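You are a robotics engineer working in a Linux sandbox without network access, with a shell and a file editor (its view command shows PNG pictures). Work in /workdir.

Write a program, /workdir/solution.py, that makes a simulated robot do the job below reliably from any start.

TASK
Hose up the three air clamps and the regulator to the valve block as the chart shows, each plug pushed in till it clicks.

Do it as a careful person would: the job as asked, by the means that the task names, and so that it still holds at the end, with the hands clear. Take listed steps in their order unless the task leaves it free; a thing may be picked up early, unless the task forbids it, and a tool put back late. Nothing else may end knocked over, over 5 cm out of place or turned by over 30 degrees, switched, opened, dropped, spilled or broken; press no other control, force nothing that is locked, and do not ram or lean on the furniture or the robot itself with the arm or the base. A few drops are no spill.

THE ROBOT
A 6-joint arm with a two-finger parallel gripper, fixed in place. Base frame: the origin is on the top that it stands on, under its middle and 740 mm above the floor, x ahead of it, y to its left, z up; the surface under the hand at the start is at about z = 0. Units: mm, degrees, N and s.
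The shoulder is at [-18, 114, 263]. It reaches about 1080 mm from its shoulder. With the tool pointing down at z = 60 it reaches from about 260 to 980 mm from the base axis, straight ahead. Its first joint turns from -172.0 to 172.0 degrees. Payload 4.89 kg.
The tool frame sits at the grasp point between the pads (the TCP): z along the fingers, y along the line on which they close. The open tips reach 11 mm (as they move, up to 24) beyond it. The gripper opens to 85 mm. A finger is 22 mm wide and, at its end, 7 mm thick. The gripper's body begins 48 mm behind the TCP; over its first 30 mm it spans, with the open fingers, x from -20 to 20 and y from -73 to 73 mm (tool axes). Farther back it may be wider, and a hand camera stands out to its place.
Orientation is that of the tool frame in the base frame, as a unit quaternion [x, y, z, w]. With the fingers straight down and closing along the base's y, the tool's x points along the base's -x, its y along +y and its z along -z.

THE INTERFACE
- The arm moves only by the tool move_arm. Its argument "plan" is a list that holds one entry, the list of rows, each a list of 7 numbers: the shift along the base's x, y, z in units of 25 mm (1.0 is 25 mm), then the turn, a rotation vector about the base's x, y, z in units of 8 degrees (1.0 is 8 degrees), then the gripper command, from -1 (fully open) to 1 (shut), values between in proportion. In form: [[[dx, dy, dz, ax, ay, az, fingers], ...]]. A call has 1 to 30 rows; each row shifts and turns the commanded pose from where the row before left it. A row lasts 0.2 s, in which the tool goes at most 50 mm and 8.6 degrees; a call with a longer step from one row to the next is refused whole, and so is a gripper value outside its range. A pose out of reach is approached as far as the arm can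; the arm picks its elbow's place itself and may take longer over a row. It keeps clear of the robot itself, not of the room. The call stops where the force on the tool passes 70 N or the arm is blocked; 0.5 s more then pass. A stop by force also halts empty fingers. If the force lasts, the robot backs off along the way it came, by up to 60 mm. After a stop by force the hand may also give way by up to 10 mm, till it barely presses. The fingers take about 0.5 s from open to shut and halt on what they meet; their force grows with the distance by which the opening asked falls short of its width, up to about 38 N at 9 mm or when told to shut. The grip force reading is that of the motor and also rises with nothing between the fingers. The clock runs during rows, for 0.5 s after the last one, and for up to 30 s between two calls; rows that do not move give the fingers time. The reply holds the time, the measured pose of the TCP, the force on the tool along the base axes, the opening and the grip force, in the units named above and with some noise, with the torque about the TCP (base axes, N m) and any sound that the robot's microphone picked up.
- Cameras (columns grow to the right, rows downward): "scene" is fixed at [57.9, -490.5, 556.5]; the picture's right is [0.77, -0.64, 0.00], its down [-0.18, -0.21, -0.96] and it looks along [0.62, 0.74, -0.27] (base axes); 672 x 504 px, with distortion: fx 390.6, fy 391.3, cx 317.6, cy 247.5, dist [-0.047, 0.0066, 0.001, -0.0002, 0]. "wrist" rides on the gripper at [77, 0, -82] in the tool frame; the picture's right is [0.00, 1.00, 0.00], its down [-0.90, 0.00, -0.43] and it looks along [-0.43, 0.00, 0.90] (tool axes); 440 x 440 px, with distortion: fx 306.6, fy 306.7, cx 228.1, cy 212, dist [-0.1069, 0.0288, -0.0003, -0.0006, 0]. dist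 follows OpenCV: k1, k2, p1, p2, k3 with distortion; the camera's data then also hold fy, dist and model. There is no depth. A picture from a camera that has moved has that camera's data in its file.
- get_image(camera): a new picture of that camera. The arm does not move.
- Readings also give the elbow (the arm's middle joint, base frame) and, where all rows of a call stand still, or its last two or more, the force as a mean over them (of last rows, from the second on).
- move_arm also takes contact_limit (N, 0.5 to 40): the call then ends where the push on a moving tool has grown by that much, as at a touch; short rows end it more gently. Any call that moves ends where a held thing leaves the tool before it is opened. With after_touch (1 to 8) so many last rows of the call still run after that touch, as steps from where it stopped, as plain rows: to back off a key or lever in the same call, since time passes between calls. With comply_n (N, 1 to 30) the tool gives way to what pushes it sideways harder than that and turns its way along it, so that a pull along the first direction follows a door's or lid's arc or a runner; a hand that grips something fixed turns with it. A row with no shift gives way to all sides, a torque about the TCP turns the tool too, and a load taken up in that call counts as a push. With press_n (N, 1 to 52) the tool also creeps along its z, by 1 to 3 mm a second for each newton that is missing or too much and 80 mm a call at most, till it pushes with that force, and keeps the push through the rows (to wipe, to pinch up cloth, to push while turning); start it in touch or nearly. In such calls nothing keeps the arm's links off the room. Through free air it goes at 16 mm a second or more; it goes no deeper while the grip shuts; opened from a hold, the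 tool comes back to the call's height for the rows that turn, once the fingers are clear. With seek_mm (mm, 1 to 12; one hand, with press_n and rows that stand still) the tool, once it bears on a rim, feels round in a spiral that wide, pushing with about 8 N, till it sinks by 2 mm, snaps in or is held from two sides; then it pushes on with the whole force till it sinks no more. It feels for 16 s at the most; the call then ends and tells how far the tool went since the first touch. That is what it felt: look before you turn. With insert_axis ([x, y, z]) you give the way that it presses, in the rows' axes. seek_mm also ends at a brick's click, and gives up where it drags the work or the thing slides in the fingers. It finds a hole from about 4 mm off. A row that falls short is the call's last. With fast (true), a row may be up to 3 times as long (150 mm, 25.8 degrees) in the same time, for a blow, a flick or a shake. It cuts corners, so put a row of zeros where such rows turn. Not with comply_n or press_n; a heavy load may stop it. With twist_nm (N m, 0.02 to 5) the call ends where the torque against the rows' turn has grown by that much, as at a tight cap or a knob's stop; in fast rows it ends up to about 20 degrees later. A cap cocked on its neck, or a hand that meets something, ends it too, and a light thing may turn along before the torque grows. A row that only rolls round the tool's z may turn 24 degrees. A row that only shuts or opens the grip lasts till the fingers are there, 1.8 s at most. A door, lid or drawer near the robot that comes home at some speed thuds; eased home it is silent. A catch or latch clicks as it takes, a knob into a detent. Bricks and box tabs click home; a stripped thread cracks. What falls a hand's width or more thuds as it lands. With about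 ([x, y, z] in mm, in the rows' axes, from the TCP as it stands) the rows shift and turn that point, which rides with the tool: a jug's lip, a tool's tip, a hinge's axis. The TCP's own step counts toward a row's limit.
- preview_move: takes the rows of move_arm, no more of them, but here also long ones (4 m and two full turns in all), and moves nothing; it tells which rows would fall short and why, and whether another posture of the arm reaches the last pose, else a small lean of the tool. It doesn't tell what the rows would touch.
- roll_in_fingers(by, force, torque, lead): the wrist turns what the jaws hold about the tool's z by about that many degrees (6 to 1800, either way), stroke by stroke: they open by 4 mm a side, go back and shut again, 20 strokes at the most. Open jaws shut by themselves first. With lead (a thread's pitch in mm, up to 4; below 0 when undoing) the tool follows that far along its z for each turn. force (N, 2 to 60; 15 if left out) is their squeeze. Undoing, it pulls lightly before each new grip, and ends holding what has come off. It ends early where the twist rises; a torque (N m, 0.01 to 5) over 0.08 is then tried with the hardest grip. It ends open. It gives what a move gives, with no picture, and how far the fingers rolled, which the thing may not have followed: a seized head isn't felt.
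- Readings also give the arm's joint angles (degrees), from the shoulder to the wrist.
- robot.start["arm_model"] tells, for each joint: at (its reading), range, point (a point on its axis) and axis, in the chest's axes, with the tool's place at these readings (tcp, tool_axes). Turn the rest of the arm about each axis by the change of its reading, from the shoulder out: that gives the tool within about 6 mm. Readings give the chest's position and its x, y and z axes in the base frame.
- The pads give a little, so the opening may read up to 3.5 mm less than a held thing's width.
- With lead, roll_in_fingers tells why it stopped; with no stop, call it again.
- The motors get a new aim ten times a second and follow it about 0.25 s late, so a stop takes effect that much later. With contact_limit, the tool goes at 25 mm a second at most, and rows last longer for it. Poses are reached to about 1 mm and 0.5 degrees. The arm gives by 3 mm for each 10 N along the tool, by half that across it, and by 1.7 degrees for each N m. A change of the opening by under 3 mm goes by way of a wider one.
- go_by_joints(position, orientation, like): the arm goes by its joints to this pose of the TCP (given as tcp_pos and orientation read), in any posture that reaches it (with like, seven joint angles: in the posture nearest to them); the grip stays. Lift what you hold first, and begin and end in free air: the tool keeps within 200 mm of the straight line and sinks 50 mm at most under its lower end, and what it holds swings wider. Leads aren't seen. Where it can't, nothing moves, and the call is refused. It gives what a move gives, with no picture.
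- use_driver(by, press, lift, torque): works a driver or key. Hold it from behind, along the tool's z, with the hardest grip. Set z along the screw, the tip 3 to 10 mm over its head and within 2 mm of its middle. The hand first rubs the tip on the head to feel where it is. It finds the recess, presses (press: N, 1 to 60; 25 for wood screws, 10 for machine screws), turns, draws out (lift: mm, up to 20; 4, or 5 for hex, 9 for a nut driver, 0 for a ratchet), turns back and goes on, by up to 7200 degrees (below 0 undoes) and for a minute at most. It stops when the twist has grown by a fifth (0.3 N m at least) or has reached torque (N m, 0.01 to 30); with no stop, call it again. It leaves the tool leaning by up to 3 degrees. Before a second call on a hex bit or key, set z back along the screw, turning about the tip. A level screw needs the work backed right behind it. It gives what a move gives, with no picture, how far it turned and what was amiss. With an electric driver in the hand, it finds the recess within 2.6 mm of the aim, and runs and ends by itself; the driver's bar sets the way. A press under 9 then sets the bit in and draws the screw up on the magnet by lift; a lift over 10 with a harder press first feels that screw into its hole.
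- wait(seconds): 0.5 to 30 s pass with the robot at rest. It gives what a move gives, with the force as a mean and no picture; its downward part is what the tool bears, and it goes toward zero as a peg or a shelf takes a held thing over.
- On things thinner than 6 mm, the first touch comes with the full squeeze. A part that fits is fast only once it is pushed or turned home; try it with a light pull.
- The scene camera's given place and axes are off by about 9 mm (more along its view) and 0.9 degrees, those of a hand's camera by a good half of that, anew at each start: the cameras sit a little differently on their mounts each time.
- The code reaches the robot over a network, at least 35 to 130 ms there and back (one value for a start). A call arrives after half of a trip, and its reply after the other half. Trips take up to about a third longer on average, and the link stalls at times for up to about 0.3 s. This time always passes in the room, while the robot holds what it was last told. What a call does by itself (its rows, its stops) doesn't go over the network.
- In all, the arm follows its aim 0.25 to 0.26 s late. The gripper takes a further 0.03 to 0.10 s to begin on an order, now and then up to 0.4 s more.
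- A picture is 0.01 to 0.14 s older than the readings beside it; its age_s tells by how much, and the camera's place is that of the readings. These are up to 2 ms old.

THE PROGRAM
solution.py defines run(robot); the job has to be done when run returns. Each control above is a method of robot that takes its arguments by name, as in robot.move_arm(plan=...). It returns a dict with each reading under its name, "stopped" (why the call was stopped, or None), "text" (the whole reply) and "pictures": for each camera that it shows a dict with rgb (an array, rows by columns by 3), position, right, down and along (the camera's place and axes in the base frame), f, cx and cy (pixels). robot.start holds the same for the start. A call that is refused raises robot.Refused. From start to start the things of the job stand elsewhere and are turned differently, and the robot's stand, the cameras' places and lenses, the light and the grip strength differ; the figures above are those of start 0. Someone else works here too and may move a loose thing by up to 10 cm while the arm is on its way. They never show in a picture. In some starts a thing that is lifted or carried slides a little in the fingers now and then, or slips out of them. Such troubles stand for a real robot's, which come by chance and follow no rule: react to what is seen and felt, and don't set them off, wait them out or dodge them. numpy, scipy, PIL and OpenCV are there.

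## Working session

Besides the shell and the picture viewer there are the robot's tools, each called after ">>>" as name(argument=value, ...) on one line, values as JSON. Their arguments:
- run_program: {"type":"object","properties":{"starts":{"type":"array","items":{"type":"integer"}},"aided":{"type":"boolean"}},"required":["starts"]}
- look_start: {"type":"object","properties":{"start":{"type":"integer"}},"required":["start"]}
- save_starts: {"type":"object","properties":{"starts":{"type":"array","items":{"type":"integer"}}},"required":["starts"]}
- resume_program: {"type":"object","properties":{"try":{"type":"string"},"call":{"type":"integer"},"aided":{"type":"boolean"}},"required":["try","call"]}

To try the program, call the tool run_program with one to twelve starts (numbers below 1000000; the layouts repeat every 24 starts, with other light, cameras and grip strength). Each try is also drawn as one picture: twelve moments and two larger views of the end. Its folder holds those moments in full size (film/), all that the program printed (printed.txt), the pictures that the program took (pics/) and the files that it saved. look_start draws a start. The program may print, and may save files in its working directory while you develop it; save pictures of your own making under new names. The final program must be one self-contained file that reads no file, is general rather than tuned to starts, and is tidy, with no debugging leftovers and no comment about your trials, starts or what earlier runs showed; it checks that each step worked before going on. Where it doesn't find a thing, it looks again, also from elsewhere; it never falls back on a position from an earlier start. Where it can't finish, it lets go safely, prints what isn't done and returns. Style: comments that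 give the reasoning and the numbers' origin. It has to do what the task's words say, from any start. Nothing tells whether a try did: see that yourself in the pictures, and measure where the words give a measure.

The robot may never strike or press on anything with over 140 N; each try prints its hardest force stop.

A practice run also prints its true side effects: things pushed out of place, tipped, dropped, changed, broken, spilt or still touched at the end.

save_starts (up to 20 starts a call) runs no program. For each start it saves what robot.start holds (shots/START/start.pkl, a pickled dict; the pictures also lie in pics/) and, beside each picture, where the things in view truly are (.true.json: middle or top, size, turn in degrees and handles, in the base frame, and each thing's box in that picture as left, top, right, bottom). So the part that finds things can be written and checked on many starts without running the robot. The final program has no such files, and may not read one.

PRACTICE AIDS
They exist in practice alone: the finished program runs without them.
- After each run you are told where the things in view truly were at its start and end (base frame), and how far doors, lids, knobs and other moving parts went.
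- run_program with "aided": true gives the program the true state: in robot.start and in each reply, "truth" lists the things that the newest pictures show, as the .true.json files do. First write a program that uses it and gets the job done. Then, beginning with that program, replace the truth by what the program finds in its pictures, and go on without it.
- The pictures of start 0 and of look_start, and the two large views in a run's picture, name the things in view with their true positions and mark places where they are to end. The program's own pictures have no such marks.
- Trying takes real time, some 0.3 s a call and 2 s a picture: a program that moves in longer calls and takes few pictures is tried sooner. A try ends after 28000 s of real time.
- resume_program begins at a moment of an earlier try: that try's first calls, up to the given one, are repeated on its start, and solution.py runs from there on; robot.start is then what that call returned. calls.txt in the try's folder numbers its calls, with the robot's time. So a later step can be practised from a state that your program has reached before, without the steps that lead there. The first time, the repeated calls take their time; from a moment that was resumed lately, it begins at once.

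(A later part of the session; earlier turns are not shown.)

View /workdir/runs/041_start563/film.png

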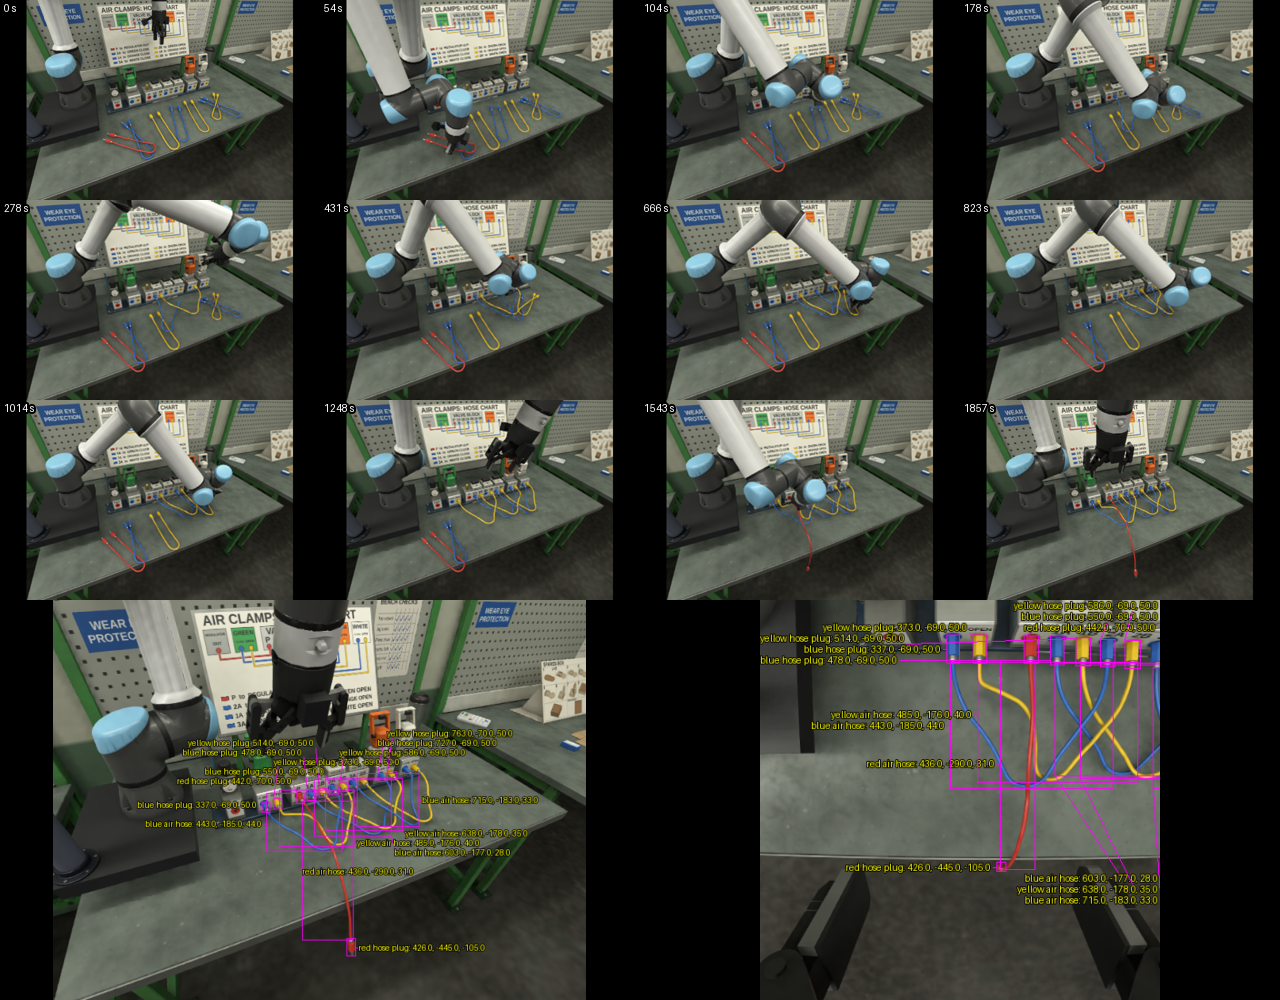

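View /workdir/runs/041_start560/film.png

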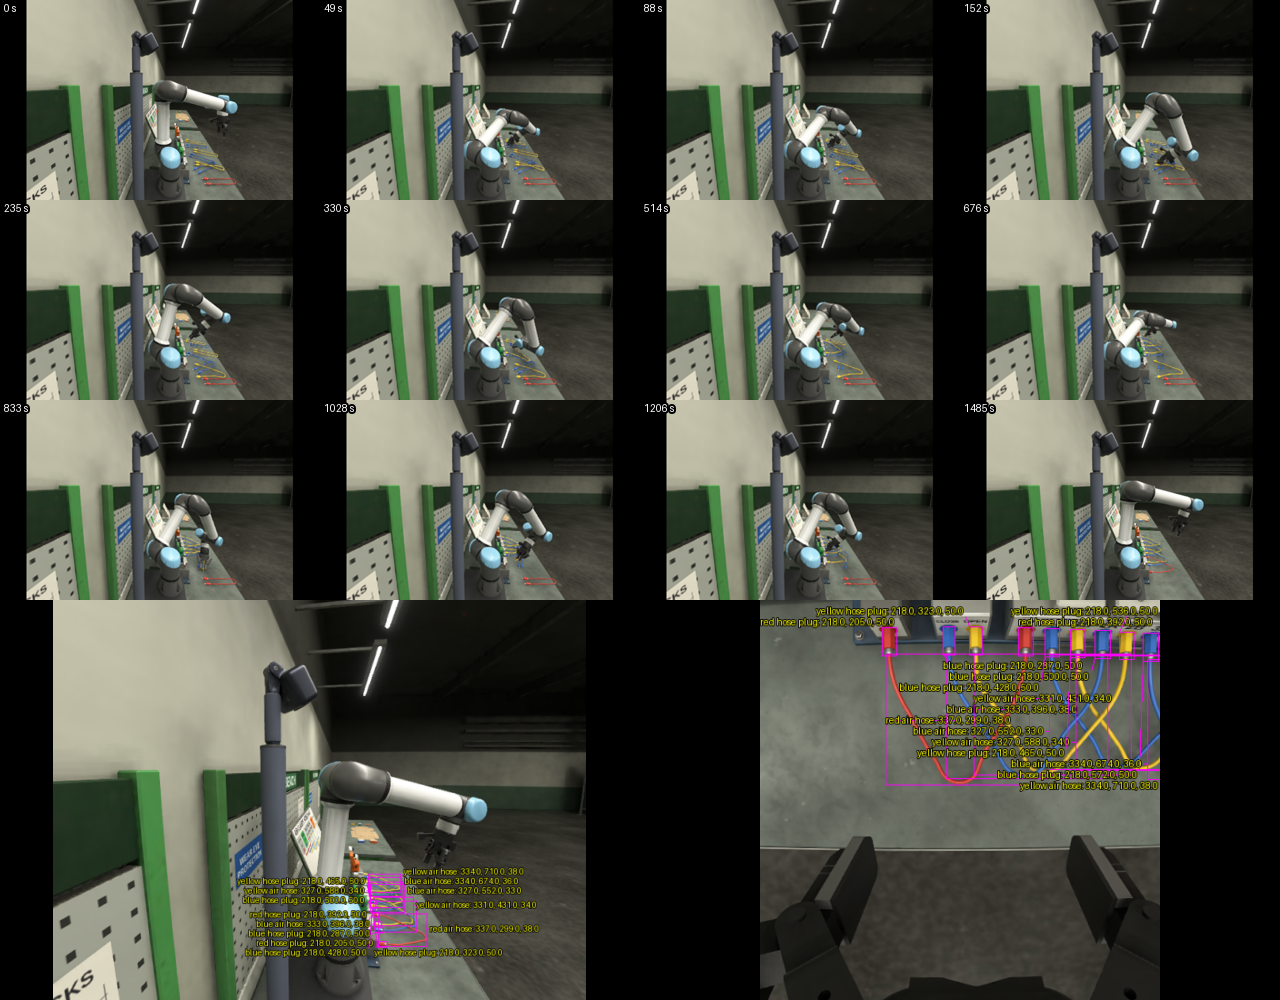

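```bash
cd /workdir; ls runs/041_start563 runs/041_start563/pics | head -30; ls runs/041_start563/pics | wc -l; cat runs/041_start563/printed.txt; wc -l dev/p_*.py; cat dev/p_job.py
```

```text
runs/041_start563:
calls.txt
film
film.png
pics
printed.txt
solution.py

runs/041_start563/pics:
000_scene.json
000_scene.png
000_wrist.json
000_wrist.png
002_wrist.json
002_wrist.png
005_wrist.json
005_wrist.png
007_wrist.json
007_wrist.png
009_wrist.json
009_wrist.png
012_wrist.json
012_wrist.png
014_wrist.json
014_wrist.png
016_wrist.json
016_wrist.png
019_wrist.json
019_wrist.png
021_wrist.json
614
Not done: REGULATOR OUT to P
   118 dev/p_arm.py
   145 dev/p_base.py
   215 dev/p_grasp.py
   803 dev/p_job.py
    37 dev/p_kin.py
   110 dev/p_rail.py
   240 dev/p_see.py
    73 dev/p_setup.py
   195 dev/p_survey.py
  1936 total
from p_survey import *  #DEV
import pickle, copy, os  #DEV
LOG = {'ev': [], 'states': [], 'calls': 0}  #DEV
def note(*a):  #DEV
    def slim(v):  #DEV
        v = copy.copy(v); v.__dict__.pop('tints', None); return v  #DEV
    a = (a[0], [slim(v) for v in a[1]] if isinstance(a[1], list) else slim(a[1])) + a[2:]  #DEV
    os.makedirs('ev', exist_ok=True); pickle.dump(a, open(f"ev/{len(LOG['ev'])}.pkl", 'wb')); LOG['ev'].append(None)  #DEV
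def save():  #DEV
    pickle.dump(LOG, open('log.pkl', 'wb'))  #DEV

CARRY = 68.0  # the fingers' lowest edge on the way to a port: the held plug clears those at 59
PULL_LIMIT = 7.0  # N; a plug comes out of its port at about 9
AWKWARD = 11  # a grasp's cost; a free plug's is 0, that of one wedged between two others about this
PROUD = 1.2  # a plug that is home is seen within 1 mm of the face


@dataclass
class Errand:
    """A loose plug and the port that it is for."""

    plug: Plug
    span: tuple
    port: int
    hose: Hose = None  # None if the other end is in already
    plug_in: bool = True  # else it is only to be laid in a better place
    by_tube: bool = False  # if its tube can be had

    def other(self):
        return sum(self.span) - self.port


class Job:
    def __init__(self, robot):
        self.arm = Arm(robot)
        self.plugged = set()
        self.clicked = set()
        self.lost = 0  # how many plugs have come out again
        self.floor = 1.0  # the bench's height as the fingers feel it, in the rail's frame
        self.spoilt = []  # grasps that came to nothing
        self.balked = []  # plugs for which no grasp was found
        self.refused = []  # ports to which a plug was brought that sat badly in the fingers
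        self.laid = []  # for which port a plug was laid down, and where
        self.swung = []  # the spans whose hoses were swung
        self.rail, self.spans, self.core, self.centre = None, [], [], 0.0

    def set_up(self):
        self.rail = calibrate(self.arm, locate_rail(self.arm))
        self.spans = read_chart(self.arm, self.rail)
        self.core = sorted(sorted(self.spans, key=lambda span: sum(a < span[1] and span[0] < b for a, b in self.spans))[-2:])
        self.centre = PORT_U[np.ravel(self.core)].mean()
        LOG.update(rail=self.rail, mount=self.arm.mount, start=dict(self.arm.robot.start, pictures=None))  #DEV

    def done(self):
        return [span for span in self.spans if set(span) <= self.plugged]

    def inner(self, span):
        return min(span, key=lambda port: abs(PORT_U[port] - self.centre))

    def lane(self, span):
        """Where the hose for a span is expected: they are shared out evenly along the rail."""
        rank = sorted(self.spans, key=lambda each: PORT_U[list(each)].mean()).index(span)
        return np.linspace(PORT_U[0], PORT_U[-1], len(self.spans))[rank]

    def setbacks(self):
        return len(self.spoilt) + len(self.balked)

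    def overhead(self, span):
        """The spans that hang over the bench, or will before this one's turn comes."""
        return set(self.done() + self.core * (span not in self.core)) - {span}

    # Moving among the hoses

    def corner(self):
        """Where the fingers' lowest edge is: (u, n, height over the bench)."""
        place, turn = self.arm.pose()
        return self.rail.local(place + turn.apply(FINGER_CORNER)) - self.floor * UP

    def slacken(self):
        """After a stop, follow the pull on the hand a little way; without one, draw back from the rail."""
        pull = self.arm.force() * [1, 1, 0] - 2 * self.rail.n
        print('  stopped', self.corner().round(), self.rail.local(self.rail.origin + self.arm.force()).round())  #DEV
        self.arm.shift(10 * pull / np.linalg.norm(pull), step=5, contact_limit=PULL_LIMIT)
        return pull

    def withdraw(self):
        """Take the empty fingers out from among the hoses along their own length, which scoops none up.
        If a hose holds them from behind, or the arm is too short for that, they go straight up."""
        arm = self.arm
        back = arm.aim[1].apply([0, 0, -1])
        way = back / max(back[2], 0.5)
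        if back @ self.rail.n > 0 or not arm.reaches((arm.aim[0] + (CARRY - self.corner()[2]) * way, arm.aim[1]), bent=12):
            way = UP
        for limit in (4, 4, 4, PULL_LIMIT, 20):
            if self.corner()[2] > CARRY - 3 or arm.shift((CARRY - self.corner()[2]) * way, step=5, contact_limit=limit):
                return
            if self.slacken() @ way < 0:
                way = UP

    def aloft(self, u, n, height, turn):
        """The pose that has the fingers' lowest edge there. Where that is out of reach, the hand is
        turned to face the rail and brought nearer to the robot, as far as is needed."""
        to_face = (hand(self.rail.yaw, 40) * turn.inv()).as_rotvec()
        for nearer, share in product((0, 50, 100), (0, 0.25, 0.5, 1)):
            eased = Rotation.from_rotvec(share * to_face) * turn
            pose = self.rail.at(u - nearer, n, self.floor + height) - eased.apply(FINGER_CORNER), eased
            if self.arm.reaches(pose, bent=15):
                return pose
        return self.rail.at(u, n, self.floor + height) - turn.apply(FINGER_CORNER), turn

    def shake_off(self, opening, twist):
        """Give slack to a hose that hangs on the hand, point the fingers straight down and waggle them.
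        That is done 100 mm in front of the ports, where the camera clears the clamps."""
        arm = self.arm
        u, n, _ = self.corner()
        back = np.clip(-100, n - 100, n + 40)
        yaw = self.rail.yaw + twist if twist else bearing(arm.aim[1].apply([0, 1, 0])) + 90
        place, turn = self.aloft(u, back, CARRY + 5, hand(yaw, 0))
        arm.go(self.aloft(u, (n + back) / 2, CARRY + 5, arm.aim[1]), step=5, opening=opening, contact_limit=PULL_LIMIT)
        arm.go(*[(place + turn.apply([0, aside, 0]), turn) for aside in (0, 20, -20, 0)], step=5, contact_limit=PULL_LIMIT)

    def rise(self):
        """Up to where the hand can turn freely, and back from the ports. False if it is held fast.

        A hanging hose can catch on the step behind a pad, which open fingers free, or on a knuckle,
        which shut ones do. So the hand feels its way up till it is further from the ports than half
        a hose is long. As a last resort it pulls hard enough to draw that hose's plug."""
        self.withdraw()
        arm = self.arm
        for limit, shake in zip((5, 5, 5, 5, 5, 5, 5, 15, 30, 30), cycle([(60, 0), (12, 0), (12, 50), (12, -50), (60, 50), (60, -50)])):
            u, n, z = self.corner()
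            height = max(130, PORT_HEIGHT + np.sqrt(max(240 ** 2 - n ** 2, 0)) * bool(self.plugged))
            if z > height - 10 or arm.go(self.aloft(u, n - np.clip(n + 45, 0, 15), height, arm.aim[1]), step=5, contact_limit=limit):
                return True
            print('  hooked', self.corner().round(), arm.force().round(), str(arm.reply['stopped'])[:60]); note('stuck', arm.look())  #DEV
            self.shake_off(*shake)
        # What leaves no pull on the hand is not a hose.
        return np.linalg.norm(arm.force()) < 2

    # Looking

    def survey(self, u):
        """Look the bench over round `u`, and put right what is known of the ports in view."""
        if not self.rise():
            raise GiveUp("a hose is caught on the hand")
        survey = Survey(self.rail, look_down(self.arm, self.rail, u))
        gaps = {port: survey.gap(port) for port in range(len(PORTS)) if survey.shows(port)}
        before = self.plugged
        self.plugged = (before - set(gaps)) | {port for port, gap in gaps.items() if gap is not None}
        self.lost += len(before - self.plugged)
        self.clicked &= self.plugged
        survey.tethers = [port for span in self.spans for port in span if set(span) & self.plugged == {port}]
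        survey.gaps = gaps
        print(f"#{len(LOG['ev'])} c{LOG['calls']} t{self.arm.reply['clock']:.0f} survey {u:.0f}", *[f'LOST {p}' for p in before - self.plugged], *[f"gap{p}={gaps.get(p)}" for p in self.plugged - self.clicked])  #DEV
        note('top', survey.views, set(self.plugged)); LOG['states'].append((LOG['calls'], set(self.plugged), self.floor))  #DEV
        return survey

    def inspect(self, plug, behind):
        """The bench round a plug from three near views and the plug on it, or None if it is not there."""
        rail, angle = self.rail, np.clip(plug.angle, -35, 35)
        ahead, right = heading(rail.yaw + angle), heading(rail.yaw + angle - 90)
        for lean, roll in product((45, 35, 25, 10, 0), (0, -10, -20, 10, 20)):
            # With the camera 200 mm over the plug, the open fingers stay above the hanging hoses.
            eye = rail.at(*plug.at(-behind), 215)
            poses = [turned(camera_pose(eye + shift, rail.yaw + angle, lean), eye * [1, 1, 0], roll * ahead)
                     for shift in (0, -40 * right - 22 * ahead, 40 * right - 22 * ahead)]
            if self.arm.reaches(*poses, bent=15) and all(room(rail, (), pose, 85) > 5 for pose in poses):
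                break
        else:
            return None
        views = []
        for pose in poses[::-1]:
            self.arm.go(pose, opening=85, rest=2)
            views.insert(0, self.arm.look())
        best, sharpest = None, 0
        for height in AXIS_HEIGHT + np.array([0, 7, 14, 21, 28, 36, 44]):
            bench = Bench(rail, views, height)
            for found in bench.plugs(plug.colour, plug.place):
                sharpness = bench.sharpness(found) + found.score / 2 - np.linalg.norm(found.place - plug.place) / 100
                if sharpness > sharpest + 0.03:
                    best, sharpest = (bench, found), sharpness
            if sharpest > 1.28:
                break
        note('hover', views, plug, best and best[1], set(self.plugged))  #DEV
        return best

    def find_grasp(self, errand, survey):
        """Look closely at the plug and plan how to take it. If that is dear, its tube may serve."""
        arm, plug = self.arm, errand.plug
        keep_out = [(a, b) for a, b in self.done() if not a < errand.port < b or not errand.plug_in and errand.span not in self.core]
        outward = np.sign(PORT_U[list(errand.span)].mean() - self.centre)
        leans = [lean for lean in (45, 35, 25) if errand.plug_in and self.port_roll(errand.port, lean) is not None]
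        balks = sum(np.linalg.norm(other.place - plug.place) < 20 for other in self.balked)
        seen = self.inspect(plug, (5, 50, -30)[balks % 3])
        grasp = seen and plan_grasp(arm, self.plugged, *seen, leans, self.spoilt, keep_out, outward, survey.draped(plug))
        if grasp and errand.by_tube:
            grasp.cost += 20
        # A plug that is not in the near views may have been moved, so the survey is only trusted the second time.
        if (seen or balks) and not (grasp and grasp.cost < AWKWARD):
            pinches = [replace(each, cost=each.cost + 5.5 - each.forward / 40 + max([0] + [min(depth_under(span, each.place) / 3, 10) for span in keep_out]))
                       for each in survey.pinches(plug)]
            pinch = best_grasp(arm, self.plugged, pinches, self.spoilt, hanging(survey.levels[0]))
            print('  options', grasp, pinch)  #DEV
            grasp = min(filter(None, (grasp, pinch)), key=lambda each: each.cost, default=None)
        if not grasp:
            print('  no grasp', plug, seen and seen[1])  #DEV
            self.balked.append(plug)
        return grasp

    # Taking and laying down

    def height_of(self, grasp):
        return (self.arm.pose()[0] - grasp.pose(self.floor)[0])[2]

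    def holding(self, grasp):
        return self.arm.reply["opening"] > (13 if grasp.part == "body" else 3.5)

    def pick(self, grasp):
        """Carry out a grasp and raise the plug over the lying ones. False if it came up empty."""
        arm, raised, parting = self.arm, grasp.raised, any(grasp.entry != grasp.back)
        openings = WEDGE_OPENINGS if grasp.tight else (grasp.opening,)

        def pose(height, offset=0.0):
            return grasp.pose(self.floor + height, offset)

        # The fingers narrow before they come down, so as not to shut on a hose that stands high.
        arm.go(arm.aim, arm.aim, pose(HOVER + 10, grasp.entry), opening=0 if parting else openings[0], rest=3)
        down = arm.go(pose(SKIM + raised, grasp.entry), step=5, contact_limit=12)
        if down and parting:
            down = arm.go(pose(SKIM + raised, grasp.back), step=5, contact_limit=PULL_LIMIT)
            arm.fingers(openings[0] * down)
        if down and grasp.tight:
            # The fingers ride down the plug's flanks under a light push and shove the neighbour off as they open.
            arm.go(pose(raised + 5), step=1.5, contact_limit=2.5)
            for opening in openings[1:]:
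                aside = 1.5 * heading(self.rail.yaw + grasp.angle + 90)
                place, turn = arm.aim
                arm.go(*[(place + side * aside, turn) for side in (0, 0, 1, -1, 1, -1, 0)], step=1.5, opening=opening, press_n=4, insert_axis=[0, 0, -1])
                print(f'  wedge {self.height_of(grasp):.1f} f{np.linalg.norm(arm.force()):.0f}', end='')  #DEV
            arm.relax(-UP)
            arm.shift(0.8 * UP * (self.height_of(grasp) < 1), rest=1)
        elif down and (raised or grasp.back.any()):
            arm.go(pose(max(raised - 2, 0.8)), step=2, contact_limit=8)
        elif down and arm.go(pose(6), step=3, contact_limit=12):
            drooping = grasp.plug.place[1] < BENCH_EDGE and grasp.part == "body"
            arm.go(pose(-14 if drooping else -4), step=1, contact_limit=4)
            if abs(self.height_of(grasp)) < 2 and not grasp.roll:
                self.floor += self.height_of(grasp) / 2
                # The fingers grow half a millimetre longer as they shut, which upright ones need as clearance.
                arm.shift((0.8 if grasp.lean > 20 else 1.3) * UP, rest=1)
            elif not drooping:
                # Hoses that lean on the fingers can feel like the bench.
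                arm.go(pose(0.8), step=1.5, contact_limit=8)
        f = arm.force()  #DEV
        low = down and self.height_of(grasp) < raised + 9
        if low:
            arm.fingers(0, 4)
        if low and raised and grasp.final and self.holding(grasp):
< truncated lines 302-578 >
...t that depth to tell that it has entered.
        for depth, feel in [(5, dict(rest=8, press_n=8)), (4, dict(rest=18, press_n=20, seek_mm=5)), (3, dict(rest=18, press_n=20, seek_mm=9))]:
            arm.go((touching - 4 * rail.n, turn), step=5, rest=1)
            clicked = self.push(**feel)
            entered = (arm.pose()[0] - touching) @ rail.n > depth
            msg += f" | {(rail.local(arm.pose()[0]) - rail.local(touching)).round(1)} {clicked}"  #DEV
            if entered and not clicked:
                clicked = self.push(rest=15, press_n=20)
                msg += f" on {(rail.local(arm.pose()[0]) - rail.local(touching)).round(1)} {clicked}"  #DEV
            if entered and not clicked:
                clicked = self.press_home(port)
                msg += f" home {clicked}"  #DEV
            arm.relax(rail.n)
            if clicked or not self.holding(grasp):
                break
            note('stuck', arm.look())  #DEV
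            arm.shift(((touching - arm.pose()[0]) @ rail.n - 6) * rail.n, step=3, contact_limit=15)
            if entered:
                break
        print(msg)  #DEV
        if clicked:
            arm.fingers(25)
            self.plugged.add(port)
            self.clicked.add(port)
        return clicked

    def reseat(self, port, gap):
        """Grip a plug that is in its port, but perhaps not home, and push it."""
        arm = self.arm
        lean = next((lean for lean in (45, 35, 25) if self.port_roll(port, lean) is not None), 45)
        above, at = (self.port_pose(port, lean, self.port_roll(port, lean) or 0, gap + HEX_HALF_LENGTH - STEM_TIP, lift) for lift in (40, 0))
        arm.go((above[0] + 60 * UP - 20 * self.rail.n, above[1]), above, opening=26, rest=1)
        if arm.go(at, step=3, contact_limit=12):
            arm.fingers(0, 4)
            if arm.reply["opening"] > 13:
                # One that is still latched goes home without a click, so the next look has to tell.
                if not self.push(rest=12, press_n=20):
                    self.press_home(port, regrips=(0,))
                self.clicked.add(port)
                arm.relax(self.rail.n)
            arm.fingers(25)
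        print('  reseat', port, gap, port in self.clicked, arm.sounds[-2:], len(arm.sounds))  #DEV
        self.rise()

    # The whole job

    def bring(self, errand, survey):
        """Take a plug to its port or, if it cannot be gripped well enough for that, to a better place.
        False if there is no way to grip it."""
        grasp = self.find_grasp(errand, survey)
        # Among hanging hoses an awkward grasp does more harm than laying the whole hose afresh.
        awkward = grasp and not grasp.final and grasp.cost > AWKWARD and errand.hose and self.done()
        if awkward and self.swing(errand.span, errand.hose, survey):
            return True
        if grasp and self.pick(grasp):
            if grasp.final:
                if self.insert(grasp, errand.port):
                    return True
                self.spoilt.append(grasp)
                if self.holding(grasp) and self.corner()[2] > SKIM + 10:
                    self.arm.shift((CARRY - self.corner()[2]) * UP - 25 * self.rail.n, step=5, contact_limit=PULL_LIMIT)
            if self.holding(grasp):
                self.lay_down(errand, grasp, survey)
        return bool(grasp)

    def find_hose(self, span, attempt, known=None):
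        """A survey, and in it the loose hose that is to serve this span (or None). Later attempts look
        from other sides and reach further afield, but keep to a hose that is `known` from an earlier one."""
        aside = (0, -60, 60, 0, -160, 160, 0, -60, 60, 0, -350, 350)[attempt % 12]
        expected, within = (known.place()[0], 200 + 10 * attempt) if known else (self.lane(span), 150 + 30 * attempt)
        survey = self.survey(np.clip((known.place() - 100 * flat(known.axis))[0] + aside / 3 if known else expected + aside, -260, 480))
        hoses = [(abs(hose.place()[0] - expected) + 60 * (2 - len(hose.plugs)), hose) for hose in survey.hoses(PORT_COLOUR[span[0]])]
        for place in [place for port, place in self.laid if port in span][-1:]:
            hoses += [(np.linalg.norm(plug.place - place), hose) for _, hose in hoses for plug in hose.plugs if np.linalg.norm(plug.place - place) < 40]
        off, hose = min(hoses, key=lambda each: each[0], default=(np.inf, None))
        print('  hose', hose, len(hoses))  #DEV
        return survey, hose if off < within else None

    def preparation(self, hose, span, port):
        """The errand that has to come before this hose's first end goes to the port, or None."""
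        other = sum(span) - port
        plug, mate = hose.plugs[::np.sign(other - port)]
        # A free end less than 140 mm aside would be drawn in under the plugs that are already in.
        crowded = span not in self.core and (np.sign(other - port) * (mate.place[0] - PORT_U[port]) < 140
                                             or any(depth_under(each, mate.place) > -10 for each in self.overhead(span)))
        # A hose with crossed legs drags its free end along, unless the upper one is lifted across first.
        if hose.upper is plug and crowded:
            return Errand(plug, span, port, hose, False)
        if hose.upper is mate or crowded:
            return Errand(mate, span, other, hose, False)
        return None

    def slant(self, hose, span):
        """By how many degrees the hose is turned with its bend towards the middle."""
        return hose.axis * np.sign(self.centre - self.lane(span))

    def clear_the_middle(self, span, innermost):
        """While nothing hangs over it yet, turn this span's hose out of the middle. The innermost one
        on either side is also uncrossed and moved aside."""
        inner, known = self.inner(span), None
        for attempt in range(4):
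            survey, hose = self.find_hose(span, attempt, known)
            if hose and len(hose.plugs) == 2:
                known = hose
                # It would ride up on the hoses that it lies across, as those are plugged in.
                if self.slant(hose, span) > 45 and attempt < 2 and self.swing(span, hose, survey, gain=2):
                    continue
                plug = hose.plugs[span.index(inner)]
                errand = self.preparation(hose, span, inner)
                if not errand and (hose.upper or any(depth_under(each, plug.place) > 15 for each in self.core)):
                    errand = Errand(plug, span, inner, hose, False)
                    # This move is only a help, and none if it heaps the plug on others.
                    if self.resting_places(errand, survey)[2].min() > 7:
                        return
                if not (innermost and errand and self.bring(errand, survey)):
                    return
            elif attempt:
                return

    def next_errands(self, hose, span, port, survey, prepare):
        """The errand that brings one end of this hose nearer to the port, and one for the other plug
        in case the first cannot be done. There are none if the whole hose has been swung instead."""
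        other = sum(span) - port
        errands = [Errand(hose.plugs[span.index(each)], span, each, hose, each == port) for each in (port, other)]
        depth = max([depth_under(each, hose.course).max() for each in self.done()], default=-np.inf)
        # On a heap a tube stays under 26 mm; the hanging hoses are 32 mm up at their lowest.
        heights = survey.leg_heights(hose) if depth > -60 else (0, 0)
        low, high = sorted(heights)
        if high: print('  legs', *heights)  #DEV
        if high > 27 and low < 24:
            # With one leg over a hanging hose and one under it, only the upper one goes inwards without winding round it.
            upper = np.argmax(heights)
            return [Errand(hose.plugs[upper], span, port, hose), Errand(hose.plugs[1 - upper], span, other, hose, False)]
        # The same winding threatens a hose that slants in under them, or lies far from its lane.
        misplaced = depth > 0 and abs(hose.axis) > 40 or self.done() and abs(hose.place()[0] - self.lane(span)) > 180
        if high <= 26 and misplaced and self.swing(span, hose, survey, gain=2):
            return []
        before = prepare and self.preparation(hose, span, port)
        return [before, replace(errands[before.port == port], plug_in=False)] if before else errands

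    def first_end(self, span, port, either=False):
        """Get one end of a loose hose into this port; with `either`, into the other one if its plug
        is on top. Where that makes no headway, the other plug is moved or the hose is swung."""
        setbacks, known, halves = self.setbacks(), None, 0
        for attempt in range(23):
            if set(span) & self.plugged:
                break
            survey, hose = self.find_hose(span, attempt, known)
            if not hose or set(span) & self.plugged:
                continue
            if len(hose.plugs) == 1:
                # Moving the plug that is in sight may draw the hidden one out; at worst, plugging it in does.
                # If the one lies right on the other, only a pull on its tube parts them.
                halves += 1
                # A hose that hangs half over the edge may fall whenever it is let go, so it is plugged in at once.
                overboard = halves > 1 and survey.course(hose.plugs[0])[:, 1].min() < BENCH_EDGE
                if halves % 2 == 0 and not overboard:
                    self.bring(Errand(hose.plugs[0], span, sum(span) - port, hose, False, by_tube=halves % 4 == 0), survey)
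                elif halves > 4 or overboard:
                    self.bring(Errand(hose.plugs[0], span, port, hose), survey)
                continue
            known = hose
            if attempt in (7, 13, 19) or self.setbacks() > setbacks + 3:
                setbacks = self.setbacks()
                if self.swing(span, hose, survey):
                    continue
            if either and hose.upper:
                port = span[hose.plugs.index(hose.upper)]
            errands = self.next_errands(hose, span, port, survey, prepare=attempt < 15)
            stuck = attempt % 4 == 3 and self.setbacks() > setbacks
            any(self.bring(errand, survey) for errand in (errands[::-1] if stuck else errands))
        save()  #DEV

    def second_end(self, span):
        """Get the free end of a hose into its port."""
        balks = len(self.balked)
        for attempt in range(9):
            if len(set(span) & self.plugged) != 1 or len(self.balked) > balks + 3:
                break
            tether, port = span if span[0] in self.plugged else span[::-1]
            survey = self.survey(PORT_U[tether] + np.sign(port - tether) * (110, 50, 170)[attempt % 3])
            if tether in survey.tethers:
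                plug, margin = survey.mate(tether)
                if plug and margin > max(12 - 3 * attempt, 3):
                    self.bring(Errand(plug, span, port), survey)
                elif attempt % 2 and not plug:
                    self.haul(tether, survey, other_side=attempt == 5)
        save()  #DEV

    def connect_core(self):
        """Connect the two hoses in the middle. A plug lifted from inside a hanging hose to a port
        outside it would hook the two together, so both outermost ports are filled first."""
        left, right = self.core
        self.first_end(left, left[0])
        if not set(right) & self.plugged:
            survey = self.survey(PORT_U[left[0]] + 110)
            mate = left[0] in survey.tethers and survey.mate(left[0])[0]
            # Where the two free ends would meet, there is room to bring the right hose's left plug over.
            crowded = mate and mate.place[0] > PORT_U[right[0]] + 68
            self.first_end(right, right[0 if crowded else 1], either=bool(crowded))
        for span in (right, left) if right[0] in self.plugged else (left, right):
            self.second_end(span)

    def connect_outer(self, span):
        earlier = self.done()
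        self.first_end(span, self.inner(span))
        for each in [span] + earlier:
            self.second_end(each)

    def check(self):
        """Look at every port, and push home any plug that stands proud or was not heard to click."""
        for u in (360, 150, -80):
            for pushes_left in (2, 1, 0):
                gaps = self.survey(u).gaps
                self.clicked -= {port for port, gap in gaps.items() if gap is None or gap > PROUD}
                doubtful = (self.plugged - self.clicked) & set(gaps)
                if not (doubtful and pushes_left):
                    break
                for port in doubtful:
                    self.reseat(port, gaps[port])

    def connect_all(self):
        """From the middle outwards, so that each hose is brought in over those that are in already."""
        offsets = {span: PORT_U[list(span)].mean() - self.centre for span in self.spans if span not in self.core}
        sides = [sorted((span for span in offsets if side * offsets[span] > 0), key=lambda span: abs(offsets[span])) for side in (1, -1)]
        for spans in sides:
            for span in spans[::-1]:
                self.clear_the_middle(span, innermost=span == spans[0])
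        for _ in range(3):
            for stage in [self.connect_core] + [partial(self.connect_outer, span) for span in sides[0] + sides[1]]:
                # A hose that has lost an end meanwhile is seen to before more come over it.
                for _ in range(3):
                    lost = self.lost
                    stage()
                    if self.lost == lost:
                        break
            self.check()
            if len(self.clicked) == len(PORTS):
                return

    def leave(self):
        """Set down whatever is still held, and take the hand clear."""
        if self.rail:
            if self.arm.grip == 1 and self.arm.reply["opening"] > 3.5:
                self.arm.shift((1.5 - self.corner()[2]) * UP, step=4, contact_limit=8)
                self.arm.fingers(25)
            self.rise()

    def report(self):
        undone = [f"{PORT_NAME[a]} to {PORT_NAME[b]}" for a, b in self.spans if not {a, b} <= self.clicked]
        if not self.spans:
            print("Not done: no hose is connected.")
        elif undone:
            print("Not done:", ", ".join(undone))
        else:
            print(f"All {len(self.spans)} hoses are connected as the chart shows, and every plug has clicked.")


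def run(robot):
    job = Job(robot)
    try:
        job.set_up()
        job.connect_all()
    except Exception as reason:  # whatever it is, the hand still has to let go and get clear
        print("Stopped early:", reason)
        import traceback; print(traceback.format_exc())  #DEV
    job.leave()
    job.report()
    print('RESULT', len(job.clicked), job.arm.reply['clock'], [s for s in job.arm.sounds if s != 'snap'])  #DEV
```

```bash
cd /workdir; sed -n 300,580p dev/p_job.py
```

```text
            angles = np.degrees(np.arctan2(-leg[:, 0], leg[:, 1]))
            costs += abs(np.linalg.norm(leg, axis=1) - 215) / 8 + abs(leg[:, 0] - 165 * side) / 25
        else:
            bend = plug.at(-215) if hose.course is None else hose.bend()
            leg = places - bend
            angles = 0.6 * np.degrees(np.arctan2(-leg[:, 0], leg[:, 1]))
            # If the other plug is out of sight, this one goes far enough from the bend to draw it along.
            short = (290 if hose.course is None else 200) - np.linalg.norm(leg, axis=1)
            costs += np.maximum(places[:, 1] + 80, 0) / 30 + np.maximum(short, 0) / (15 if hose.course is None else 30)
            # Laid across a neighbour, the leg would link the two.
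            costs += 5 * survey.levels[0].read(survey.others(hose), places[:, None] - leg[:, None] * np.linspace(0.1, 0.7, 20)[:, None]).mean(1)
            for partner in hose.plugs:
                if partner is not plug and (not by_tube or hose.upper is plug):
                    apart = side * leg @ flat(bearing(partner.place - bend) - 180)
                    # A U that is spread round a neighbour's plugs sweeps them along later.
                    costs += np.maximum(50 - apart, 0) / 6 + np.maximum(apart - 70, 0) / 10 * (errand.span in self.core)
            if errand.span not in self.core and errand.port != self.inner(errand.span):
                costs += np.maximum(175 - side * (places[:, 0] - PORT_U[errand.other()]), 0) / 8
        for span in self.overhead(errand.span):
            depths = depth_under(span, places)
            free = span[0] < errand.port < span[1] and errand.span in self.core
            # Fingers that stand deep inside a hanging hose cannot take the plug out under it.
            inside = depth_under(span, plug.place) > 0 if free else depth_under(span, grasp.place if by_tube else plug.place) > 35
            if span in self.done() and inside and not draped:
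                costs += np.maximum(20 - depths, 0) / 5
            else:
                costs += np.maximum(depths + 35, 0) / 5 + np.maximum(depths + 15, 0) / 2
        if errand.span not in self.core:
            costs += 100 * ((places[:, 0] - self.centre) * (PORT_U[list(errand.span)].mean() - self.centre) < 0)
        # Where it was laid before, it turned out to be no better off.
        costs += sum(5 * np.exp(-(np.linalg.norm(places - place, axis=1) / 35) ** 2) for port, place in self.laid if port == errand.port)
        # The plug has left its own place, so that one does not count as taken.
        around = spread_out(places, angles, patch(range(-25, 36, 5), range(-30, 31, 5)))
        taken = survey.levels[0].read(survey.levels[0].any, around) * (np.linalg.norm(around - plug.place, axis=2) > 17)
        return places, angles, costs + 20 * taken.mean(1)

    def lay_down(self, errand, grasp, survey):
        """Take the held plug to the best place that the hand gets to, and leave it there."""
        arm, plug = self.arm, grasp.plug
        by_tube = grasp.part == "tube"
        places, angles, costs = self.resting_places(errand, survey, grasp)
        # The tube between the fingers and the plug springs straight.
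        offset = (grasp.forward, 0) if by_tube else [(grasp.place - plug.place) @ flat(plug.angle - side) for side in (0, 90)]
        held_heading = grasp.angle + 180 * grasp.flipped if by_tube else plug.angle
        for k in np.argsort(costs)[:300]:
            spot = spread_out(places[k], angles[k], np.array([offset]))[0]
            angle = np.clip(wrap(grasp.angle) + wrap(angles[k] - held_heading), -WIDEST_HEADING, WIDEST_HEADING)
            low, high = (grasp.pose(self.floor + height, place=spot, angle=angle) for height in (1.5, CARRY))
            if room(self.rail, self.plugged, low, 24) > 3 and arm.reaches(low, high, bent=15):
                break
        else:
            return self.let_go(grasp)
        self.laid.append((errand.port, places[k]))
        # In the open it is carried high enough to clear a plug that lies on a heap, too.
        lift = 15 * (not by_tube and not grasp.way_out.any() and all(depth_under(span, plug.place) < -30 for span in self.done()))
        way = [(arm.aim[0] + lift * UP, arm.aim[1]), (low[0] + (self.corner()[2] + lift) * UP, low[1])]
        depth = max([depth_under(span, plug.place) for span in self.done() if depth_under(span, places[k]) < 0], default=-np.inf)
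        if by_tube and depth > -15:
            # Lengthwise the plug slides out from under the hanging hoses; sideways it would take them along.
            way[0] = arm.aim[0] - min(depth + 50, 90) * heading(self.rail.yaw + held_heading), arm.aim[1]
        print('  lay', places[k].round(), round(angles[k]), round(costs[k], 1))  #DEV
        if not arm.go(way[0], *arm.route(*way), step=5, contact_limit=5):
            self.spoilt.append(grasp)
            self.slacken()
        self.let_go(grasp)

    def berths(self, span, hose, survey):
        """How the U could lie after a swing round its plugs, as turns, pulls and costs; the first is how
        it lies now. The plugs follow a pull on the tube, whereas a push only buckles it."""
        bench, pivot = survey.levels[0], hose.place()
        turns, pulls = np.array([(0, 0), *product(wrap(np.arange(-60, 61, 5) - hose.axis), (0, 30, 60, 100))]).T
        axes = wrap(hose.axis + turns)
        shape = (hose.course - pivot) @ np.c_[flat(hose.axis), flat(hose.axis - 90)]
        courses = spread_out(pivot - pulls[:, None] * flat(axes), axes, shape)
        costs = bench.read(survey.others(hose), courses).sum(1) / 4 + abs(axes) / 12 + pulls / 30
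        costs += abs(courses[..., 0].mean(1) - self.lane(span)) / 40 + np.maximum(BENCH_EDGE - 30 - courses[..., 1].min(1), 0) / 20
        for each in self.overhead(span):
            costs += np.maximum(depth_under(each, courses) + 15, 0).mean(1) / (3 if each in self.done() else 10)
        return turns, pulls, costs

    def swing(self, span, hose, survey, gain=-3.0):
        """Pinch a leg of the hose and swing the whole U, low enough to pass under the hanging hoses,
        to a berth that is better by at least `gain`. False if there is none, or no leg is to be had."""
        # Every swing brings a hose that is linked with another nearer to the edge, so four is the most.
        if hose.course is None or self.swung.count(span) >= 4:
            return False
        # One that hangs by its bend would only have its plugs thrown backwards.
        if abs(hose.axis) > 80 and max(survey.leg_heights(hose)) > 26:
            return False
        arm, pivot, shares = self.arm, hose.place(), np.linspace(0, 1, 6)
        turns, pulls, costs = self.berths(span, hose, survey)
        choices = [k for k in np.argsort(costs) if costs[k] < costs[0] - gain and (abs(turns[k]) > 12 or pulls[k])][:12]

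        def way(grasp):
            lever = np.array([[(grasp.place - pivot) @ flat(hose.axis - side) for side in (0, 90)]])
            for k in choices:
                axes = hose.axis + shares * turns[k]
                places = spread_out(pivot - pulls[k] * shares[:, None] * flat(axes), axes, lever)[:, 0]
                # The fingers themselves have to go round behind the hanging hoses.
                for place, each in product(places[1:], self.done()):
                    while depth_under(each, place) > -25:
                        place[1] -= 5
                poses = [grasp.pose(self.floor + SKIM + grasp.raised, place=place, angle=grasp.angle + share * turns[k]) for place, share in zip(places, shares)]
                if abs(wrap(grasp.angle) + turns[k]) < WIDEST_HEADING and arm.reaches(*poses, bent=15):
                    self.last = round(axes[-1]), pulls[k], round(costs[0], 1), round(costs[k], 1)  #DEV
                    return poses[1:]
            return None

        if not choices:
            return False
        # The further from the plugs it is held, the better the U follows the hand.
        pinches = [replace(each, cost=each.cost + abs(160 + each.forward) / 15) for plug in hose.plugs for each in survey.pinches(plug)
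                   if all(depth_under(done, each.place) < -12 for done in self.done())]
        grasp = best_grasp(arm, self.plugged, pinches, self.spoilt, hanging(survey.levels[0]), way)
        if not grasp or grasp.cost > 20:
            print('  no swing', grasp)  #DEV
            return False
        poses = way(grasp)
        print('  swing', round(hose.axis), *self.last)  #DEV
        self.swung.append(span)
        if self.pick(grasp):
            if not arm.go(*poses, step=5, contact_limit=5):
                self.slacken()
            self.let_go(grasp)
        return True

    def haul(self, tether, survey, other_side):
        """If the free end of this port's hose hangs over the bench's edge, lift it by its tube and lay it
        behind the hanging hoses. It goes to the side to which the hose bends, or it would spring back."""
        arm, plug = self.arm, survey.overboard(tether)
        if not plug:
            return
        course = survey.course(plug)
        side = np.sign(flat(plug.angle) @ flat(bearing(course[-35] - course[-1]))) * (-1 if other_side else 1)

        def way(grasp):
            angle = wrap(grasp.angle) + wrap(-80 * side - grasp.angle - 180 * grasp.flipped)
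            # Up to 130 mm of tube hang down; held this high, the plug slides up past the edge.
            poses = [grasp.pose(self.floor + 110, (0, 30)), grasp.pose(self.floor + 110, place=np.array([PORT_U[tether] + 50 * side, -255]), angle=angle)]
            return abs(angle) < WIDEST_HEADING and arm.reaches(*poses, bent=15) and poses

        pinches = [replace(each, cost=each.cost - each.forward / 15) for each in survey.pinches(plug) if each.place[1] > BENCH_EDGE + 8]
        grasp = best_grasp(arm, self.plugged, pinches, self.spoilt, hanging(survey.levels[0]), way)
        print('  haul', plug, side, grasp)  #DEV
        if grasp and self.pick(grasp):
            if not arm.go(*way(grasp), step=5, contact_limit=5):
                self.slacken()
            self.let_go(grasp)

    def let_go(self, grasp):
        """Set down what is held right where it is."""
        lowest = 1.5 + np.clip(grasp.height - grasp.raised, 0, 10)
        self.arm.shift((lowest - self.corner()[2]) * UP, step=4, contact_limit=8)
        self.arm.fingers(self.arm.reply["opening"] + 9)

    # Plugging in

    def port_pose(self, port, lean, roll, gap, lift=0.0):
        """Pose that holds a plug level with the port, its tip `gap` from the face."""
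        rail, u = self.rail, PORT_U[port]
        turn = hand(rail.yaw, lean)
        axis = self.floor + PORT_HEIGHT + lift
        corner = rail.at(u, -gap - STEM_TIP + grip_offset(lean), axis - AXIS_HEIGHT + 0.8)
        return turned((corner - turn.apply(FINGER_CORNER), turn), rail.at(u, 0, axis), roll * rail.n)

    def port_roll(self, port, lean):
        """The least roll about the plug with which the arm gets to the port, or None."""
        for roll in (0, -5, -10, -15, -20, -25, -30, 10, 20):
            poses = [self.port_pose(port, lean, roll, gap, lift) for gap, lift in [(8, 0), (-15, 0), (12, 25)]]
            if self.arm.reaches(*poses[:2]) and self.arm.reaches(poses[2], bent=18) and room(self.rail, self.plugged - {port}, poses[1], 24) > -1:
                return roll
        return None

    def push(self, *poses, **options):
        """Press along the port's axis. True if the plug clicked."""
        heard = len(self.arm.sounds)
        self.arm.go(*poses, insert_axis=[float(x) for x in self.rail.n], **options)
        return any("snap" in sound for sound in self.arm.sounds[heard:])

    def press_home(self, port, regrips=(0, 6)):
        """For a stem that is in its port but has not clicked: rock it in, then with a new grip further back."""
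        arm, rail = self.arm, self.rail
        for regrip in regrips:
            if regrip:
                arm.relax(rail.n)
                arm.fingers(24)
                arm.shift(-regrip * rail.n, step=3, rest=1)
                arm.fingers(0, 4)
            here = arm.aim
            rocking = [turned(here, rail.port(port), 2.5 * way) for way in (UP, rail.u, -UP, -rail.u)]
            if self.push(*rocking, here, step=2, rest=8, press_n=30):
                return True
        return False

    def offer(self, grasp, port):
        """Carry the held plug to 8 mm before the port and look at it. Returns how far forward
        it sits in the fingers, or None if it did not get there fit to be pushed in."""
        arm, roll = self.arm, self.port_roll(port, grasp.lean)
        above, before = (self.port_pose(port, grasp.lean, roll, gap, lift) for gap, lift in [(12, 25), (8, 0)])
        free = self.lift(grasp)
        for first_time in (True, False):
            free = free and arm.go(*arm.route(arm.aim, above), step=5, contact_limit=PULL_LIMIT)
            if not (free and arm.go(before, step=5, rest=2, contact_limit=12)):
                print('  carry stopped', str(arm.reply['stopped'])[11:60], self.corner().round()); note('stuck', arm.look())  #DEV
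                return None
            picture = Bench(self.rail, [arm.look()], PORT_HEIGHT)
            seen = picture.refine(Plug(PORT_COLOUR[port], (PORT_U[port], -8 - STEM_TIP), 0))
            note('hand', picture.view, port, seen)  #DEV
            if not (first_time and picture.yoked(seen)):
                break
            # A hanging hose has come along on the plug's nose. It slides off if the nose dips behind where it was picked up.
            level, dipped = (replace(grasp, lean=grasp.lean - dip).pose(self.floor + CARRY + 15, grasp.way_out - 45 * flat(grasp.angle)) for dip in (0, 35))
            free = arm.go(above, level, dipped, level, step=5, contact_limit=PULL_LIMIT)
            print('  SHED!', free)  #DEV
        forward = seen.place[1] + 8 + STEM_TIP
        self.msg = f"  {PORT_NAME[port]} r{roll} seen [{seen.place[0] - PORT_U[port]:.1f} {forward:.1f}] {seen.angle:.0f} s{seen.score:.2f} f{picture.body_length(seen):.1f}"  #DEV
        # Held by its last 7 mm only, a plug swivels out of the pads when it is pushed.
        askew = (forward > 7 or abs(seen.angle) > 8) and self.refused.count(port) < 2
        # One that rides on a second plug is nearer to the camera, so its 28 mm look like 32.
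        if askew or picture.body_length(seen) > 30.5 or seen.score < 0.4 or not self.holding(grasp):
            print(self.msg, 'BAD')  #DEV
            self.refused.append(port)
            return None
        return forward

    def insert(self, grasp, port):
        """Take the held plug to the port and push it home. False if it did not click."""
        arm, rail = self.arm, self.rail
        # The pads centre the plug better than the picture shows it; only its place along them is read.
        forward = self.offer(grasp, port)
        if forward is None:
            return False
        touching, turn = arm.aim[0] + (8 - forward) * rail.n + grasp.height * UP, arm.aim[1]
        msg = self.msg  #DEV
        # A hard push on a stem that bears on the rim would tip the plug in the pads, so the first is light.
        # The picture gives the stem's tip to within about 4 mm, so it takes about that depth to tell that it has entered.
        for depth, feel in [(5, dict(rest=8, press_n=8)), (4, dict(rest=18, press_n=20, seek_mm=5)), (3, dict(rest=18, press_n=20, seek_mm=9))]:
            arm.go((touching - 4 * rail.n, turn), step=5, rest=1)
            clicked = self.push(**feel)
            entered = (arm.pose()[0] - touching) @ rail.n > depth
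            msg += f" | {(rail.local(arm.pose()[0]) - rail.local(touching)).round(1)} {clicked}"  #DEV
            if entered and not clicked:
                clicked = self.push(rest=15, press_n=20)
                msg += f" on {(rail.local(arm.pose()[0]) - rail.local(touching)).round(1)} {clicked}"  #DEV
            if entered and not clicked:
                clicked = self.press_home(port)
                msg += f" home {clicked}"  #DEV
            arm.relax(rail.n)
            if clicked or not self.holding(grasp):
                break
            note('stuck', arm.look())  #DEV
            arm.shift(((touching - arm.pose()[0]) @ rail.n - 6) * rail.n, step=3, contact_limit=15)
            if entered:
                break
        print(msg)  #DEV
        if clicked:
            arm.fingers(25)
            self.plugged.add(port)
            self.clicked.add(port)
        return clicked

    def reseat(self, port, gap):
        """Grip a plug that is in its port, but perhaps not home, and push it."""
        arm = self.arm
        lean = next((lean for lean in (45, 35, 25) if self.port_roll(port, lean) is not None), 45)
        above, at = (self.port_pose(port, lean, self.port_roll(port, lean) or 0, gap + HEX_HALF_LENGTH - STEM_TIP, lift) for lift in (40, 0))
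        arm.go((above[0] + 60 * UP - 20 * self.rail.n, above[1]), above, opening=26, rest=1)
        if arm.go(at, step=3, contact_limit=12):
            arm.fingers(0, 4)
            if arm.reply["opening"] > 13:
                # One that is still latched goes home without a click, so the next look has to tell.
                if not self.push(rest=12, press_n=20):
                    self.press_home(port, regrips=(0,))
                self.clicked.add(port)
                arm.relax(self.rail.n)
            arm.fingers(25)
        print('  reseat', port, gap, port in self.clicked, arm.sounds[-2:], len(arm.sounds))  #DEV
        self.rise()

    # The whole job
```

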